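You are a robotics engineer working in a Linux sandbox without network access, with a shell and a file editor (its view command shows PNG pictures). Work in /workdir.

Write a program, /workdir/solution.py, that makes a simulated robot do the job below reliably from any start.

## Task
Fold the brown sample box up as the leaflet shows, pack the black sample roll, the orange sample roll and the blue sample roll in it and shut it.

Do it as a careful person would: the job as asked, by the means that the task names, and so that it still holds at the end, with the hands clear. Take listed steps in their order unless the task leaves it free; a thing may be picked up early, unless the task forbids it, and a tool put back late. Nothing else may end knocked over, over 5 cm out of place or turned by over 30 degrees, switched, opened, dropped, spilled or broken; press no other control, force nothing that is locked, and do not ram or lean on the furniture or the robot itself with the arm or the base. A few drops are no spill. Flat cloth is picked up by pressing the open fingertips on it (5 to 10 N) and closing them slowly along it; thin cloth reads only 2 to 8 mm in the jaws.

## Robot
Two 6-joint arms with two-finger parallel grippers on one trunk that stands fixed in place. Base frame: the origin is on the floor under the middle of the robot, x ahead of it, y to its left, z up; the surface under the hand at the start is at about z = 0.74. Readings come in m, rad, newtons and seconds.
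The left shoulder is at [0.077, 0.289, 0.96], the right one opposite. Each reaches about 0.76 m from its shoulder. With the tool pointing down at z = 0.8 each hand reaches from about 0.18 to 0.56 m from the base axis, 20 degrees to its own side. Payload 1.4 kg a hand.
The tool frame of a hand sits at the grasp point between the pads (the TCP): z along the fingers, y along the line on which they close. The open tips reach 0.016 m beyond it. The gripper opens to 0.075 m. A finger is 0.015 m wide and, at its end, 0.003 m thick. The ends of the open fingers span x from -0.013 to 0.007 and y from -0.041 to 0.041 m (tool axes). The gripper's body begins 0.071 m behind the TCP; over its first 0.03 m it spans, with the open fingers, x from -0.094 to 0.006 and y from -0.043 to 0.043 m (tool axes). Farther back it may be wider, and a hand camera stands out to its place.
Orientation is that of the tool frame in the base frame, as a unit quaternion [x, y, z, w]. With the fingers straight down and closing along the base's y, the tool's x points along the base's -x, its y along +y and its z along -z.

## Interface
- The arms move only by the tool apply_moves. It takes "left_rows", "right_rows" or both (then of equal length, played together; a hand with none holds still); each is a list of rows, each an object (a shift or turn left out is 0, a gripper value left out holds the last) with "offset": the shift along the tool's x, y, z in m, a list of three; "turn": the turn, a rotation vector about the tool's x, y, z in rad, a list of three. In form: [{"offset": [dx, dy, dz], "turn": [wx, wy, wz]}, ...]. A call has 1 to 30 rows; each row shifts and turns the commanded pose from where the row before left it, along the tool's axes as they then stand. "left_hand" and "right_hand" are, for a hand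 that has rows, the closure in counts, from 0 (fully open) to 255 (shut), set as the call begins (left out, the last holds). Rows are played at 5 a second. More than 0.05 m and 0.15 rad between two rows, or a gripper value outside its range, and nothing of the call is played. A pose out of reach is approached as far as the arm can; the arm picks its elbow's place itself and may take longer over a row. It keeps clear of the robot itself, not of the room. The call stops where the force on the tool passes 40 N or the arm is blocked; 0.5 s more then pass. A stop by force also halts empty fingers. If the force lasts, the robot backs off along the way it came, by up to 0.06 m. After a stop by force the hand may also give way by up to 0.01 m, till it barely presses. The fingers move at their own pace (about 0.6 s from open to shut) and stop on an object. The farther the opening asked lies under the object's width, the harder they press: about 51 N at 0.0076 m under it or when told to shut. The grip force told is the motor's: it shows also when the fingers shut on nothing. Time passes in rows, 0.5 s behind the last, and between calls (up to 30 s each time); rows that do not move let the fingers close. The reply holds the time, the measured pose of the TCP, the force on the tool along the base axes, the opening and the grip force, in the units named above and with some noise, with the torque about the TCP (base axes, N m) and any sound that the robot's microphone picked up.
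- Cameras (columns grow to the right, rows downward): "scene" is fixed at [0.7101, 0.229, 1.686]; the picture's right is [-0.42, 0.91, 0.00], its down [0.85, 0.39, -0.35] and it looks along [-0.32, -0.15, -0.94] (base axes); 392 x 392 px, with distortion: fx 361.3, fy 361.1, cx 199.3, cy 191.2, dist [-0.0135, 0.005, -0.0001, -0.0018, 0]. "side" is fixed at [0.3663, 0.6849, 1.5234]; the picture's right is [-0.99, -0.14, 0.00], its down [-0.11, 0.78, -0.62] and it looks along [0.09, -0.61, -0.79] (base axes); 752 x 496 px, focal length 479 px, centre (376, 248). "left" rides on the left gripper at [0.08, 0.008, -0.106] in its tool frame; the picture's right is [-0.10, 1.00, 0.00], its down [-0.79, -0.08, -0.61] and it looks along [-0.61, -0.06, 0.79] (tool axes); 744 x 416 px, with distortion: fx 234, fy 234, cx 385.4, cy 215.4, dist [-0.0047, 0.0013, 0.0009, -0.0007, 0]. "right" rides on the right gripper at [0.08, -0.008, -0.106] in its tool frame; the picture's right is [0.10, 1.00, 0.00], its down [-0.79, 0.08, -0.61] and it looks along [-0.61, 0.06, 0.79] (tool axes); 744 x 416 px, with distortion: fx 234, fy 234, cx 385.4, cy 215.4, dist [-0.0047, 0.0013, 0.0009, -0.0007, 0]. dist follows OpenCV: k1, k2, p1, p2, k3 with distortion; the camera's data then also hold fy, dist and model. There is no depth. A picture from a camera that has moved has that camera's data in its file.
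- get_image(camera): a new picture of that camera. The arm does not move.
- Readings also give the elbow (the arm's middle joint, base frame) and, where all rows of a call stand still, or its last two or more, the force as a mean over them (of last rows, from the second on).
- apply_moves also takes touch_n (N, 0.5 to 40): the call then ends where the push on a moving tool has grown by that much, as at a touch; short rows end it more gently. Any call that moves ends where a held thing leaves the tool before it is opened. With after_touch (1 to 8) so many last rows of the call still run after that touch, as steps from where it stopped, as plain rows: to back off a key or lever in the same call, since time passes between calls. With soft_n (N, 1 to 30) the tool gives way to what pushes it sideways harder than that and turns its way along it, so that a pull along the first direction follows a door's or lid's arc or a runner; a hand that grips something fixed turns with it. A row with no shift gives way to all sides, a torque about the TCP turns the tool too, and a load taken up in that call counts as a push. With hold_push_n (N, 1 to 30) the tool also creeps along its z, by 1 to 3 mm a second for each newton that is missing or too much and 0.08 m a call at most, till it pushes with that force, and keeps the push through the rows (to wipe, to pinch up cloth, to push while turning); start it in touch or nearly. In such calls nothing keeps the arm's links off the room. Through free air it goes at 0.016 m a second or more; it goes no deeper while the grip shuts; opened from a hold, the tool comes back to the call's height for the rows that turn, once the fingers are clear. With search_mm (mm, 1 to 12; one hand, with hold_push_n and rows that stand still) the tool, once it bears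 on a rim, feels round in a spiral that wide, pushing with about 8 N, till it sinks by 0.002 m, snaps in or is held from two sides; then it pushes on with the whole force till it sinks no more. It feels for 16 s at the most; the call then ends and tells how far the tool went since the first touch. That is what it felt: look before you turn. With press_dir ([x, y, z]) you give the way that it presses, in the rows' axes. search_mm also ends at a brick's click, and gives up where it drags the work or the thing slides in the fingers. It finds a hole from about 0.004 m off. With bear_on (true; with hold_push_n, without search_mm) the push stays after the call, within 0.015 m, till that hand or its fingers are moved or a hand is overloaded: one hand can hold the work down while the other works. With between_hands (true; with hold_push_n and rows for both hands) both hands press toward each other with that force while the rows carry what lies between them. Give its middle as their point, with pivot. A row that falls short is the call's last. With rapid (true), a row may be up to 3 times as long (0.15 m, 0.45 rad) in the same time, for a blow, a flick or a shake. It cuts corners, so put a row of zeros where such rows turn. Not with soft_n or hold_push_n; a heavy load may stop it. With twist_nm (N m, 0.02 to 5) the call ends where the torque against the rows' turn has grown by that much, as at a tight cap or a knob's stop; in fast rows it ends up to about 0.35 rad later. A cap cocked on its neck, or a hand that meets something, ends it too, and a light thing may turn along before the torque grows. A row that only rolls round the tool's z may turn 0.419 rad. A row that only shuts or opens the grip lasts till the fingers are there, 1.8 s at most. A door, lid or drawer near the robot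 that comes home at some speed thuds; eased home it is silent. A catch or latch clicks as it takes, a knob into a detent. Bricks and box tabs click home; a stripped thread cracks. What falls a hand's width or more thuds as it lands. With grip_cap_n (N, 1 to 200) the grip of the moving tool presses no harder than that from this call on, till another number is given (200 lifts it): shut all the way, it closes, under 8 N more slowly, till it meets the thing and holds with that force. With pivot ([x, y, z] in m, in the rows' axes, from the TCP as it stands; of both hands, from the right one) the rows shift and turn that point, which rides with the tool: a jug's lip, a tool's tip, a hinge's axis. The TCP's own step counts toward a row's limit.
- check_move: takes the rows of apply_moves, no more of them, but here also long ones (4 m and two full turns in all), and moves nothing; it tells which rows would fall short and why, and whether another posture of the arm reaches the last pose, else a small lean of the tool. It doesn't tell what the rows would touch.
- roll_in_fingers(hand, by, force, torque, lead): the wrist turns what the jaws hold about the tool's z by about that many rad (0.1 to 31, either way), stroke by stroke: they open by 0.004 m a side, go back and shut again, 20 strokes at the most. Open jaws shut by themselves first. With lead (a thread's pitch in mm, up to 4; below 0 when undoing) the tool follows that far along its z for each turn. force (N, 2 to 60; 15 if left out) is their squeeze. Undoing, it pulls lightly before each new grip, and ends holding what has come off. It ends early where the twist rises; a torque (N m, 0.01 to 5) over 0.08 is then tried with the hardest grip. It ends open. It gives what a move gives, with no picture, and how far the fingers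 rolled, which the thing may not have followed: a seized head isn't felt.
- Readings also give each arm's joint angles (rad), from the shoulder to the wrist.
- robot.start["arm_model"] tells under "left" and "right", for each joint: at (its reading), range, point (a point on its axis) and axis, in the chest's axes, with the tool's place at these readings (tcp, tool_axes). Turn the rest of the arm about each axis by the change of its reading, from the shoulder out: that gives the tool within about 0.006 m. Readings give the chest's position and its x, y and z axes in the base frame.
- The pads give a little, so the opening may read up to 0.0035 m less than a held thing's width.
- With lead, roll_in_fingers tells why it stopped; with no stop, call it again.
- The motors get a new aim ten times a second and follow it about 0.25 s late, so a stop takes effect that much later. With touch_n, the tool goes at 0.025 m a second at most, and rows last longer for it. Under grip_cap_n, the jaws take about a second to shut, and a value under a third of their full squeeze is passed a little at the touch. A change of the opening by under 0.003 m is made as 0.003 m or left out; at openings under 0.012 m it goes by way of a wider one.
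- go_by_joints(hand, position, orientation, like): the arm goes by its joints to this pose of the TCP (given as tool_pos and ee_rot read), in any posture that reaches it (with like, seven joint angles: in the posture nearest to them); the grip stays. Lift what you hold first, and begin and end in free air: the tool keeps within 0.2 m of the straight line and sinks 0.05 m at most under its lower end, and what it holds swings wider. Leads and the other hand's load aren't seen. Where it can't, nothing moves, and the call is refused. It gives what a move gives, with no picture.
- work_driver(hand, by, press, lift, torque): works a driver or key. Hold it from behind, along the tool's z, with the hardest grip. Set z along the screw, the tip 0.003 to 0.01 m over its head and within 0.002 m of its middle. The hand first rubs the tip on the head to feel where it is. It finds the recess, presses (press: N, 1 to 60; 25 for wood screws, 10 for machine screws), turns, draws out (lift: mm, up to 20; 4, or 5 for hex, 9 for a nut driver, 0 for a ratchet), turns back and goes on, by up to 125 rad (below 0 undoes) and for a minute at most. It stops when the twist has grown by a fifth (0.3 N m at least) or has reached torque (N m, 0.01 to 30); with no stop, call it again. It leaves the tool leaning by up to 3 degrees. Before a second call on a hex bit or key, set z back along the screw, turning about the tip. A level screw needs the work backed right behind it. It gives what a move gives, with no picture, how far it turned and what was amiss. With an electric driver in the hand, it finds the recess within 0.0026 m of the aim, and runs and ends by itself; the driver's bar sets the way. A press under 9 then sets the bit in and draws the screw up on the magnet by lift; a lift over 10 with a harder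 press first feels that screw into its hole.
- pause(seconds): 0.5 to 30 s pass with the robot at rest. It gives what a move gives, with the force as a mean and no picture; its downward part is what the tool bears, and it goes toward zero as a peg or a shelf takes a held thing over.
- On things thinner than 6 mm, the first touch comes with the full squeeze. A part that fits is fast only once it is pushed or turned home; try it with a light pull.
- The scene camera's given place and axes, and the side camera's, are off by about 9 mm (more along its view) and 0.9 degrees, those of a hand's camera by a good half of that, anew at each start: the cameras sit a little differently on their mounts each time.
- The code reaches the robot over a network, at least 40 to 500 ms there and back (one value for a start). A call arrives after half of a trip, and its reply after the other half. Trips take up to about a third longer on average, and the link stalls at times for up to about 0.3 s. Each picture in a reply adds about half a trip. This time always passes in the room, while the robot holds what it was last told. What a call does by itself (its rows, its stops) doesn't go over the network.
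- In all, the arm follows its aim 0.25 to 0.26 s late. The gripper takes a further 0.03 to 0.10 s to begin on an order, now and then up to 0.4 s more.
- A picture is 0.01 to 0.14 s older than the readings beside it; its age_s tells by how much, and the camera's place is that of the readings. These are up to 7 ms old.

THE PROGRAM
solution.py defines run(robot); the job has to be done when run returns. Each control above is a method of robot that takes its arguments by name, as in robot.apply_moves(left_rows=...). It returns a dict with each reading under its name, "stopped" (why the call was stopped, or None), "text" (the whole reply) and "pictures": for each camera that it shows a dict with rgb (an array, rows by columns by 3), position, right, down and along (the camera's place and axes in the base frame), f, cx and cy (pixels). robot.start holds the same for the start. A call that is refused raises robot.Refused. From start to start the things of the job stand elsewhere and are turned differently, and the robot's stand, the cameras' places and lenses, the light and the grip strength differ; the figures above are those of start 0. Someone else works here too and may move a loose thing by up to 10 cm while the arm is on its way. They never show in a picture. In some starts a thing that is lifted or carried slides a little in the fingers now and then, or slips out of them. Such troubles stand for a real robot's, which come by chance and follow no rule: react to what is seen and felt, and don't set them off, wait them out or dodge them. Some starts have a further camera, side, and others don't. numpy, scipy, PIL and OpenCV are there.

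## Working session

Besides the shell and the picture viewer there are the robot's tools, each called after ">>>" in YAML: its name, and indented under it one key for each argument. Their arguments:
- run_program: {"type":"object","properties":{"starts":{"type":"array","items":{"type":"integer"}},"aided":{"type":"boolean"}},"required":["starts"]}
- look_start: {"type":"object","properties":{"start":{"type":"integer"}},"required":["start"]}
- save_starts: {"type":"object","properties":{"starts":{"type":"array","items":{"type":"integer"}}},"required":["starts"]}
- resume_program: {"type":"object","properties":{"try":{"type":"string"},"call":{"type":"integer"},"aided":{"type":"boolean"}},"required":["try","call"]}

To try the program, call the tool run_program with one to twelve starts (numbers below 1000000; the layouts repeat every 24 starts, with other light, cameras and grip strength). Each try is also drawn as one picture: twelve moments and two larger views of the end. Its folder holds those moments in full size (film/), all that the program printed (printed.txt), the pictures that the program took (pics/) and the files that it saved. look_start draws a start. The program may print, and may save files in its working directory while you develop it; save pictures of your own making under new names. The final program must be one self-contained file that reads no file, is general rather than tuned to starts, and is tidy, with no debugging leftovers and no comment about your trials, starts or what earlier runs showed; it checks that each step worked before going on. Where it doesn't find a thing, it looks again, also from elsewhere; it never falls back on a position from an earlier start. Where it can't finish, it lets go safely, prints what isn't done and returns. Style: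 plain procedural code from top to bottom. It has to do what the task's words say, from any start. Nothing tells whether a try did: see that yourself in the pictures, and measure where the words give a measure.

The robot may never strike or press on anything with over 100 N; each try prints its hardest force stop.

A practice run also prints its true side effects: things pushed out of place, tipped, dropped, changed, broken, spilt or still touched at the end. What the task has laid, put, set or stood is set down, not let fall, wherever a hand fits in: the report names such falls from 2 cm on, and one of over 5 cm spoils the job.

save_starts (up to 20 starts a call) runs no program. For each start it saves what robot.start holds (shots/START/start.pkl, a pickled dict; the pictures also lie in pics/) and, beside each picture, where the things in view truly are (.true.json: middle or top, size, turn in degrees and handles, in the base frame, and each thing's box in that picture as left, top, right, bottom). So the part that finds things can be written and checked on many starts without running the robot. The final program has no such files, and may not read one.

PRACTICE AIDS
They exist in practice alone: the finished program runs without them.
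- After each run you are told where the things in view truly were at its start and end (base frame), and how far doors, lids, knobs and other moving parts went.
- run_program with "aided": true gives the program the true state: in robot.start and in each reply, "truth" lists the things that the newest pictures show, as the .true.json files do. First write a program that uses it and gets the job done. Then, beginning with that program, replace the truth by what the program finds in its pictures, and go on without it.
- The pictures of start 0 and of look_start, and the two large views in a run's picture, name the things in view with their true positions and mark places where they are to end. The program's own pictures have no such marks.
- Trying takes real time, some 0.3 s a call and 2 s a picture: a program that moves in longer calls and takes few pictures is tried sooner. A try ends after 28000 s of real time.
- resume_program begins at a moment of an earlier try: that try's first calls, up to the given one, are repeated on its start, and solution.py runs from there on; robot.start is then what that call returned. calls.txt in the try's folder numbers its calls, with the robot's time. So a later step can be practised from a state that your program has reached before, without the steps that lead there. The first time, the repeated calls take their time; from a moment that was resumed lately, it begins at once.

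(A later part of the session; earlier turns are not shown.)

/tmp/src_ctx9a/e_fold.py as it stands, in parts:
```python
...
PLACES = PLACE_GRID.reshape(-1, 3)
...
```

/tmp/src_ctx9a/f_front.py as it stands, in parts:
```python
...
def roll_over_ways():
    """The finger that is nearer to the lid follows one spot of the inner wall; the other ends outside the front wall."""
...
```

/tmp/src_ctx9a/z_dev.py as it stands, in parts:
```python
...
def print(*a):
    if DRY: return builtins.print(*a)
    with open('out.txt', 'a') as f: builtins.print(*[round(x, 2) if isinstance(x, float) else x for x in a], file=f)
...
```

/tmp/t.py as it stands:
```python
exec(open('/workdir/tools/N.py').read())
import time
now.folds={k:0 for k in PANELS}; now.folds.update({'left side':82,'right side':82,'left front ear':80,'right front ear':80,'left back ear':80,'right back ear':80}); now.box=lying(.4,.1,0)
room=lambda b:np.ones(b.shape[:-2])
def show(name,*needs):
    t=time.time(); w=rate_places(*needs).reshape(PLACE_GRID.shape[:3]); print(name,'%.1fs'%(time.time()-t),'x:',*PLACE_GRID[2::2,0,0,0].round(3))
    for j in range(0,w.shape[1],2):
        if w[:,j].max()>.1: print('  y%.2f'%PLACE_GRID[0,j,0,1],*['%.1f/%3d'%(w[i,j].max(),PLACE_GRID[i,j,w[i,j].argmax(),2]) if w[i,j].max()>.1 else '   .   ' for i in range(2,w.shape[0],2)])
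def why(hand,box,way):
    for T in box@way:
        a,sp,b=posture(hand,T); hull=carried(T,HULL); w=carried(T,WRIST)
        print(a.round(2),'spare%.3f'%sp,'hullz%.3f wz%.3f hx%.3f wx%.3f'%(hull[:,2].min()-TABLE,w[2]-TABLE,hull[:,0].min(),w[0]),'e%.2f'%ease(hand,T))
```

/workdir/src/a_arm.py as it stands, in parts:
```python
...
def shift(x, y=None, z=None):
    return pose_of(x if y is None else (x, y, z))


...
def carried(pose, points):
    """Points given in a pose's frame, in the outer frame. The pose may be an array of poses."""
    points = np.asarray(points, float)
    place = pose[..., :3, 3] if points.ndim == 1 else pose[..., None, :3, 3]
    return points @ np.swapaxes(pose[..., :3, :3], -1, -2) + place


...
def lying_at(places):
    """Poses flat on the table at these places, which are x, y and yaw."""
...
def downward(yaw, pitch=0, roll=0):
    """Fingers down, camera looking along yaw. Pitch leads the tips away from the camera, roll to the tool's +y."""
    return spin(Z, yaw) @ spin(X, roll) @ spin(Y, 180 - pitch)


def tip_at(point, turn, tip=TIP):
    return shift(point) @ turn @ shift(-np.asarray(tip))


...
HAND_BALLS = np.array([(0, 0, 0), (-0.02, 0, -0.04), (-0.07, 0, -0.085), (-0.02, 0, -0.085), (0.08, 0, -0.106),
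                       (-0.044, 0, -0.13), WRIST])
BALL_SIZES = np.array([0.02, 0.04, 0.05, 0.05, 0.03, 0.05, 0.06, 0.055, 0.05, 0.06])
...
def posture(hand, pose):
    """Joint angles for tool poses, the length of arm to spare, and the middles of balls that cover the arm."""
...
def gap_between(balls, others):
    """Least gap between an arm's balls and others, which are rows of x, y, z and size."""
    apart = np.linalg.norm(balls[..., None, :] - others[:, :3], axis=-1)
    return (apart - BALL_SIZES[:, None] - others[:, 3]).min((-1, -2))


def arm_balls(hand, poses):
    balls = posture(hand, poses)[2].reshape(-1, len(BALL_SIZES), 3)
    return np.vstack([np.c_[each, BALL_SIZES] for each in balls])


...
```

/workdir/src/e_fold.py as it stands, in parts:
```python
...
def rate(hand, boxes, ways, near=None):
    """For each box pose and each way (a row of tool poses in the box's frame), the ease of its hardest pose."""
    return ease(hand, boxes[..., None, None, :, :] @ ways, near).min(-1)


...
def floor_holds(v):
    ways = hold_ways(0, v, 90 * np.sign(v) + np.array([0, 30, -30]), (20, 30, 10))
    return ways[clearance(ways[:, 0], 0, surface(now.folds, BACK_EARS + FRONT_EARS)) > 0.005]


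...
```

```bash
cd /workdir; cat > /tmp/p1.py <<'E'
exec(open('/workdir/tools/t.py').read())
def hb(T): return np.c_[carried(T,HAND_BALLS),BALL_SIZES[:7]]
def hgap(a,b): a,b=hb(a),hb(b); return (np.linalg.norm(a[:,None,:3]-b[:,:3],axis=-1)-a[:,3:]-b[:,3]).min()
aside=tip_at((-.035,-.0832,.015),downward(0,38))
boxes=lying_at(PLACES); ok=(rate('right',boxes,roll_over_ways()[:,1::2]).max(-1)>.3)&(rate('left',boxes,floor_holds(.025)).max(-1)>.3)&(PLACES[:,0]<.48)
print(ok.sum())
for yaw in (-90,-70,-50,50,70,90):
  for pitch in (-42,-22,-12,0,12):
    for roll in (0,):
      T=tip_at((.055,-.082,.041),downward(yaw,pitch,roll)); w=np.array([[shift(Z*z)@T for z in (0,.04,-.02)]])
      e=rate('left',boxes[ok],w)[:,0]; P=PLACES[ok][e>.25]
      g=[gap_between(posture('left',b@T)[2],arm_balls('right',b@aside)) for b in lying_at(P)]
      P=P[np.array(g)>.0] if len(P) else P
      print(yaw,pitch,'gap%.3f'%hgap(T,aside),len(P),(np.percentile(P,[10,50,90],axis=0).T.round(2).tolist() if len(P) else ''))
E
python3 /tmp/p1.py
```

```text
1886
-90 -42 gap0.030 0 
-90 -22 gap0.012 41 [[0.32, 0.35, 0.38], [0.26, 0.28, 0.28], [5.0, 25.0, 40.0]]
-90 -12 gap0.005 278 [[0.32, 0.37, 0.4], [0.18, 0.23, 0.28], [5.0, 30.0, 50.0]]
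-90 0 gap-0.001 0 
-90 12 gap-0.003 0 
-70 -42 gap0.037 0 
-70 -22 gap0.023 0 
-70 -12 gap0.017 168 [[0.32, 0.34, 0.39], [0.18, 0.23, 0.28], [10.0, 35.0, 50.0]]
-70 0 gap0.005 602 [[0.33, 0.37, 0.42], [0.11, 0.2, 0.26], [5.0, 30.0, 50.0]]
-70 12 gap-0.003 0 
-50 -42 gap0.042 0 
-50 -22 gap0.014 0 
-50 -12 gap0.005 144 [[0.32, 0.33, 0.37], [0.16, 0.23, 0.28], [20.0, 40.0, 55.0]]
-50 0 gap0.001 588 [[0.33, 0.37, 0.42], [0.08, 0.2, 0.26], [5.0, 35.0, 50.0]]
-50 12 gap-0.004 0 
50 -42 gap0.042 751 [[0.33, 0.38, 0.43], [0.03, 0.16, 0.26], [20.0, 35.0, 45.0]]
50 -22 gap0.014 807 [[0.34, 0.39, 0.43], [0.06, 0.18, 0.26], [10.0, 30.0, 45.0]]
50 -12 gap0.004 795 [[0.34, 0.39, 0.43], [0.08, 0.18, 0.26], [5.0, 25.0, 45.0]]
50 0 gap-0.000 0 
50 12 gap-0.004 0 
70 -42 gap0.037 690 [[0.35, 0.4, 0.45], [0.06, 0.18, 0.26], [0.0, 15.0, 35.0]]
70 -22 gap0.022 659 [[0.35, 0.42, 0.45], [0.08, 0.18, 0.26], [-5.0, 15.0, 35.0]]
70 -12 gap0.018 578 [[0.37, 0.42, 0.45], [0.11, 0.2, 0.26], [-5.0, 15.0, 30.0]]
70 0 gap0.006 451 [[0.38, 0.42, 0.45], [0.11, 0.2, 0.26], [-10.0, 10.0, 25.0]]
70 12 gap-0.003 0 
90 -42 gap0.031 338 [[0.39, 0.44, 0.48], [0.08, 0.18, 0.26], [-15.0, -5.0, 15.0]]
90 -22 gap0.013 286 [[0.39, 0.44, 0.48], [0.08, 0.18, 0.26], [-15.0, -5.0, 10.0]]
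90 -12 gap0.006 233 [[0.39, 0.44, 0.48], [0.11, 0.18, 0.26], [-15.0, -5.0, 10.0]]
90 0 gap-0.001 0 
90 12 gap-0.003 0 
```

```bash
cd /workdir; ls; wc -l src/*.py; cat src/a_arm.py
```

```text
__pycache__
exp
log.pkl
mk
pics
runs
shots
solution.py
src
start0
tools
v
  285 src/a_arm.py
  124 src/b_box.py
  285 src/c_see.py
   31 src/d_look.py
  417 src/e_fold.py
  102 src/f_front.py
  183 src/g_lid.py
   60 src/z_dev.py
 1487 total
"""Fold a mailer box from its flat blank, pack three rolls in it and shut it."""
from types import SimpleNamespace

import cv2
import numpy as np
from scipy import ndimage
from scipy.spatial.transform import Rotation

TABLE = 0.74
X, Y, Z = np.eye(3)
TIP = np.array([0, 0, 0.016])
SIGN = {'left': 1, 'right': -1}
OTHER = {'left': 'right', 'right': 'left'}

now = SimpleNamespace()


class Stuck(Exception):
    """A step of the job cannot be done."""


# ------------------------------------------------------------------ poses, as 4 x 4 matrices

def sin(degrees):
    return np.sin(np.radians(degrees))


def cos(degrees):
    return np.cos(np.radians(degrees))


def heading(degrees):
    return np.array([cos(degrees), sin(degrees), 0])


def pose_of(position, axes=np.eye(3)):
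    pose = np.eye(4)
    pose[:3, :3], pose[:3, 3] = axes, position
    return pose


def shift(x, y=None, z=None):
    return pose_of(x if y is None else (x, y, z))


def spin(axis, degrees, about=(0, 0, 0)):
    axes = Rotation.from_rotvec(np.radians(degrees) * np.asarray(axis)).as_matrix()
    return pose_of(about - axes @ about, axes)


def inverse(pose):
    return np.linalg.inv(pose)


def carried(pose, points):
    """Points given in a pose's frame, in the outer frame. The pose may be an array of poses."""
    points = np.asarray(points, float)
    place = pose[..., :3, 3] if points.ndim == 1 else pose[..., None, :3, 3]
    return points @ np.swapaxes(pose[..., :3, :3], -1, -2) + place


def turn_between(a, b):
    return Rotation.from_matrix(b[:3, :3] @ a[:3, :3].T).as_rotvec()


def blend(a, b, part):
    axes = Rotation.from_rotvec(turn_between(a, b) * part).as_matrix() @ a[:3, :3]
    return pose_of(a[:3, 3] + (b[:3, 3] - a[:3, 3]) * part, axes)


def lying_at(places):
    """Poses flat on the table at these places, which are x, y and yaw."""
    places = np.asarray(places, float)
    poses, yaw = np.tile(np.eye(4), (*places.shape[:-1], 1, 1)), places[..., 2]
    poses[..., 0, 0], poses[..., 0, 1], poses[..., 1, 0], poses[..., 1, 1] = cos(yaw), -sin(yaw), sin(yaw), cos(yaw)
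    poses[..., :2, 3], poses[..., 2, 3] = places[..., :2], TABLE
    return poses


def place_of(pose):
    return np.array([pose[0, 3], pose[1, 3], np.degrees(np.arctan2(pose[1, 0], pose[0, 0]))])


def distance(places, place):
    way = places - place
    return np.hypot(way[..., 0], way[..., 1]) + 0.003 * np.abs(way[..., 2])


def grid(*ranges):
    return np.stack(np.meshgrid(*ranges, indexing='ij'), -1).reshape(-1, len(ranges))


def downward(yaw, pitch=0, roll=0):
    """Fingers down, camera looking along yaw. Pitch leads the tips away from the camera, roll to the tool's +y."""
    return spin(Z, yaw) @ spin(X, roll) @ spin(Y, 180 - pitch)


def tip_at(point, turn, tip=TIP):
    return shift(point) @ turn @ shift(-np.asarray(tip))


# ------------------------------------------------------------------ the arms' reach

JOINT_LOW = np.array([-2.583, -1.536, 0.035, -1.536, 0.035, -2.059])
JOINT_HIGH = np.array([3.019, 2.059, 3.054, 1.536, 3.107, 2.059])
JOINT_STIFFNESS = np.array([80, 80, 80, 10, 10, 10])
UPPER_ARM, FOREARM, FOREARM_BEND, WRIST_LINK = 0.264, np.hypot(0.245, 0.06), np.arctan2(0.06, 0.245), 0.074
WRIST = np.array([-0.044, 0, -0.1663])
HULL = np.array([(x, y, z) for x in (-0.094, 0.006) for y in (-0.043, 0.043) for z in (-0.071, -0.101)]
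                + [(0.095, y, -0.094) for y in (-0.02, 0.02)] + [(-0.052, y, -0.032) for y in (-0.013, 0.013)])
HAND_BALLS = np.array([(0, 0, 0), (-0.02, 0, -0.04), (-0.07, 0, -0.085), (-0.02, 0, -0.085), (0.08, 0, -0.106),
                       (-0.044, 0, -0.13), WRIST])
BALL_SIZES = np.array([0.02, 0.04, 0.05, 0.05, 0.03, 0.05, 0.06, 0.055, 0.05, 0.06])


def arm_base(hand):
    return np.array([0.06, 0.3 * SIGN[hand], 0.96])


def posture(hand, pose):
    """Joint angles for tool poses, the length of arm to spare, and the middles of balls that cover the arm."""
    wrist = carried(pose, WRIST) - arm_base(hand)
    swing = np.arctan2(wrist[..., 1], wrist[..., 0])
    out = np.stack([np.cos(swing), np.sin(swing), 0 * swing], -1)
    axes = pose[..., :3, :3] * [-1, 1, -1]
    along = np.einsum('...i,...ij->...j', out, axes)
    across = np.einsum('...i,...ij->...j', np.cross(Z, out), axes)
    lean = np.arctan2(along[..., 2], axes[..., 2, 2])
    far = np.hypot(wrist[..., 0], wrist[..., 1]) - 0.02 + WRIST_LINK * np.sin(lean)
    high = wrist[..., 2] + WRIST_LINK * np.cos(lean)
    span = np.hypot(far, high)
    corner = (UPPER_ARM ** 2 + span ** 2 - FOREARM ** 2) / (2 * UPPER_ARM * span)
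    shoulder = np.arctan2(far, high) - np.arccos(np.clip(corner, -1, 1))
    elbow_far, elbow_high = UPPER_ARM * np.sin(shoulder), UPPER_ARM * np.cos(shoulder)
    slope = np.arctan2(elbow_high - high, far - elbow_far) + FOREARM_BEND
    sign = SIGN[hand]
    angles = np.stack([-sign * swing, shoulder, slope - shoulder + np.pi / 2, lean - slope + np.pi / 2,
                       np.pi / 2 - sign * np.arcsin(np.clip(across[..., 2], -1, 1)),
                       sign * np.arctan2(across[..., 0], across[..., 1])], -1)
    elbow = arm_base(hand) + out * (elbow_far[..., None] + 0.02) + Z * elbow_high[..., None]
    knuckle = arm_base(hand) + out * (far[..., None] + 0.02) + Z * high[..., None]
    balls = np.concatenate([carried(pose, HAND_BALLS), np.stack([knuckle, (knuckle + elbow) / 2, elbow], -2)], -2)
    return angles, UPPER_ARM + FOREARM - span, balls


def tool_pose(hand, angles):
    swing, shoulder, elbow, lean, side, roll = np.degrees(angles)
    sign = SIGN[hand]
    return (shift(arm_base(hand)) @ spin(Z, -sign * swing) @ shift(0.02, 0, 0) @ spin(Y, shoulder)
            @ shift(0, 0, UPPER_ARM) @ spin(Y, elbow - 90) @ shift(0.245, 0, 0.06) @ spin(Y, lean - 90)
            @ shift(0, 0, -WRIST_LINK) @ spin(X, sign * (side - 90)) @ spin(Z, sign * roll) @ spin(Y, 180)
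            @ shift(-WRIST))


def ease(hand, pose, balls_near=None, floor=TABLE + 0.003):
    """How easily the arm stands at these poses: 1 with room all round, under 0 not at all."""
    angles, spare, balls = posture(hand, pose)
    hull = carried(pose, HULL)
    wrist = carried(pose, WRIST)
    chest = np.minimum(np.maximum(hull[..., 0] - 0.195, hull[..., 2] - 0.95).min(-1),
                       np.maximum(wrist[..., 0] - 0.215, wrist[..., 2] - 0.975))
    margins = [(np.minimum(angles - JOINT_LOW, JOINT_HIGH - angles).min(-1) - 0.05) / 0.3, (spare - 0.004) / 0.04,
               chest / 0.04, (hull[..., 2].min(-1) - floor) / 0.02, (balls[..., 6, 2] - 0.07 - floor) / 0.02]
    if balls_near is not None:
        margins.append(gap_between(balls, balls_near) / 0.03)
    return np.minimum(np.min(margins, 0), 1)


def gap_between(balls, others):
    """Least gap between an arm's balls and others, which are rows of x, y, z and size."""
    apart = np.linalg.norm(balls[..., None, :] - others[:, :3], axis=-1)
    return (apart - BALL_SIZES[:, None] - others[:, 3]).min((-1, -2))


def arm_balls(hand, poses):
    balls = posture(hand, poses)[2].reshape(-1, len(BALL_SIZES), 3)
    return np.vstack([np.c_[each, BALL_SIZES] for each in balls])


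def give(hand, pose, point=TIP):
    """Each joint's turn for each newton with which a point of the tool pushes."""
    angles = posture(hand, pose)[0]
    here = carried(tool_pose(hand, angles), point)
    levers = np.array([carried(tool_pose(hand, angles + nudge), point) - here for nudge in np.eye(6) * 1e-6]) / 1e-6
    return levers / JOINT_STIFFNESS[:, None]


def loaded(hand, pose, force, point=TIP):
    """The command under which the soft arm, standing at pose, pushes with this force."""
    return tool_pose(hand, posture(hand, pose)[0] + give(hand, pose, point) @ force)


# ------------------------------------------------------------------ moving

def reading(hand):
    axes = Rotation.from_quat(now.reply[hand + '_ee_rot']).as_matrix()
    return pose_of(now.reply[hand + '_tool_pos'], axes)


def opening(hand):
    return now.reply[hand + '_opening']


def rows_to(start, goal, step, turn_step):
    turn = start[:3, :3].T @ turn_between(start, goal)
    way = goal[:3, 3] - start[:3, 3]
    count = int(np.ceil(max(np.linalg.norm(way) / step, np.linalg.norm(turn) / turn_step, 1e-6)))
    return [{'offset': (way @ blend(start, goal, i / count)[:3, :3] / count).tolist(),
             'turn': (turn / count).tolist()} for i in range(count)]


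def move(hand, *poses, step=0.03, turn_step=0.14, width=None, **options):
    """Lead the command through these poses, with the jaws set to width. False if the arm was held up."""
    rows = []
    for pose in poses:
        angles, spare, _ = posture(hand, pose)
        if np.minimum(angles - JOINT_LOW, JOINT_HIGH - angles).min() < 0.02 or spare < 0.001:
            break
        rows += rows_to(now.command[hand], pose, step, turn_step)
        now.command[hand] = pose
    if width is not None:
        options[hand + '_hand'] = int(np.clip(round(255 * (1 - width / 0.075)), 0, 255))
    for first in range(0, len(rows), 30):
        now.reply = now.robot.apply_moves(**{hand + '_rows': rows[first:first + 30]}, **options)
        if now.reply['stopped'] or 'out of reach' in now.reply['text']:
            now.command.update({each: reading(each) for each in (SIGN if now.reply['stopped'] else [hand])})
            return False
    return now.command[hand] is poses[-1]


def set_jaws(hand, width, squeeze=200, rows=2):
    move(hand, *[now.command[hand]] * rows, width=width, grip_cap_n=squeeze)


def wait(seconds):
    now.reply = now.robot.pause(seconds=seconds)


def trailed(hand, pose, most=12):
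    """The command that should bring the tool to pose if it goes on trailing as now, under a load of most newtons."""
    lag = posture(hand, now.command[hand])[0] - posture(hand, reading(hand))[0]
    force = np.linalg.lstsq(give(hand, pose) * JOINT_STIFFNESS[:, None], lag * JOINT_STIFFNESS, rcond=None)[0]
    return tool_pose(hand, posture(hand, pose)[0] + lag * most / max(np.linalg.norm(force), most))


def settle(hand, pose):
    move(hand, pose)
    for _ in range(2):
        read = reading(hand)
        if np.linalg.norm(pose[:3, 3] - read[:3, 3]) > 0.0012 or np.linalg.norm(turn_between(read, pose)) > 0.015:
            move(hand, trailed(hand, pose))


def travel(hand, goal, height=0.83):
    """Through free air: up, over by the joints, by the way that leaves most room, and down."""
    start = now.command[hand]
    others = arm_balls(OTHER[hand], reading(OTHER[hand]))

    def raised(pose, to):
        poses = np.array([shift(Z * rise) @ pose for rise in np.linspace(0, max(to - pose[2, 3], 0), 8)])
        return poses[max(np.cumprod(ease(hand, poses) > min(0.1, ease(hand, pose) - 0.01)).sum() - 1, 0)]

    def by_joints(a, b):
        a, b = posture(hand, a)[0], posture(hand, b)[0]
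        return [tool_pose(hand, each) for each in np.linspace(a, b, int(np.abs(b - a).max() / 0.12) + 2)]

    def worth(way):
        way = np.array(way)
        return min(ease(hand, way, others).min(), 0.4, (carried(way, TIP)[:, 2].min() - height + 0.06) / 0.05)

    ways = []
    for rise in (0, 0.05):
        first, last = raised(start, height + rise), raised(goal, height + rise)
        ways.append(by_joints(first, last))
        for aside in (0.15, 0.3):
            hub = posture(hand, shift(0.34, aside * SIGN[hand], max(0.92, height + rise)) @ downward(0))[0]
            hub[5] = (posture(hand, first)[0][5] + posture(hand, last)[0][5]) / 2
            ways.append(by_joints(first, tool_pose(hand, hub)) + by_joints(tool_pose(hand, hub), last))
    return move(hand, *max(ways, key=lambda way: worth(way) - 0.003 * len(way)), goal, step=0.045)


def park(hand):
    aside = shift(0.28, 0.38 * SIGN[hand], 0.95) @ downward(0)
    if not np.allclose(now.command[hand], aside):
        travel(hand, aside, 0.88)
```

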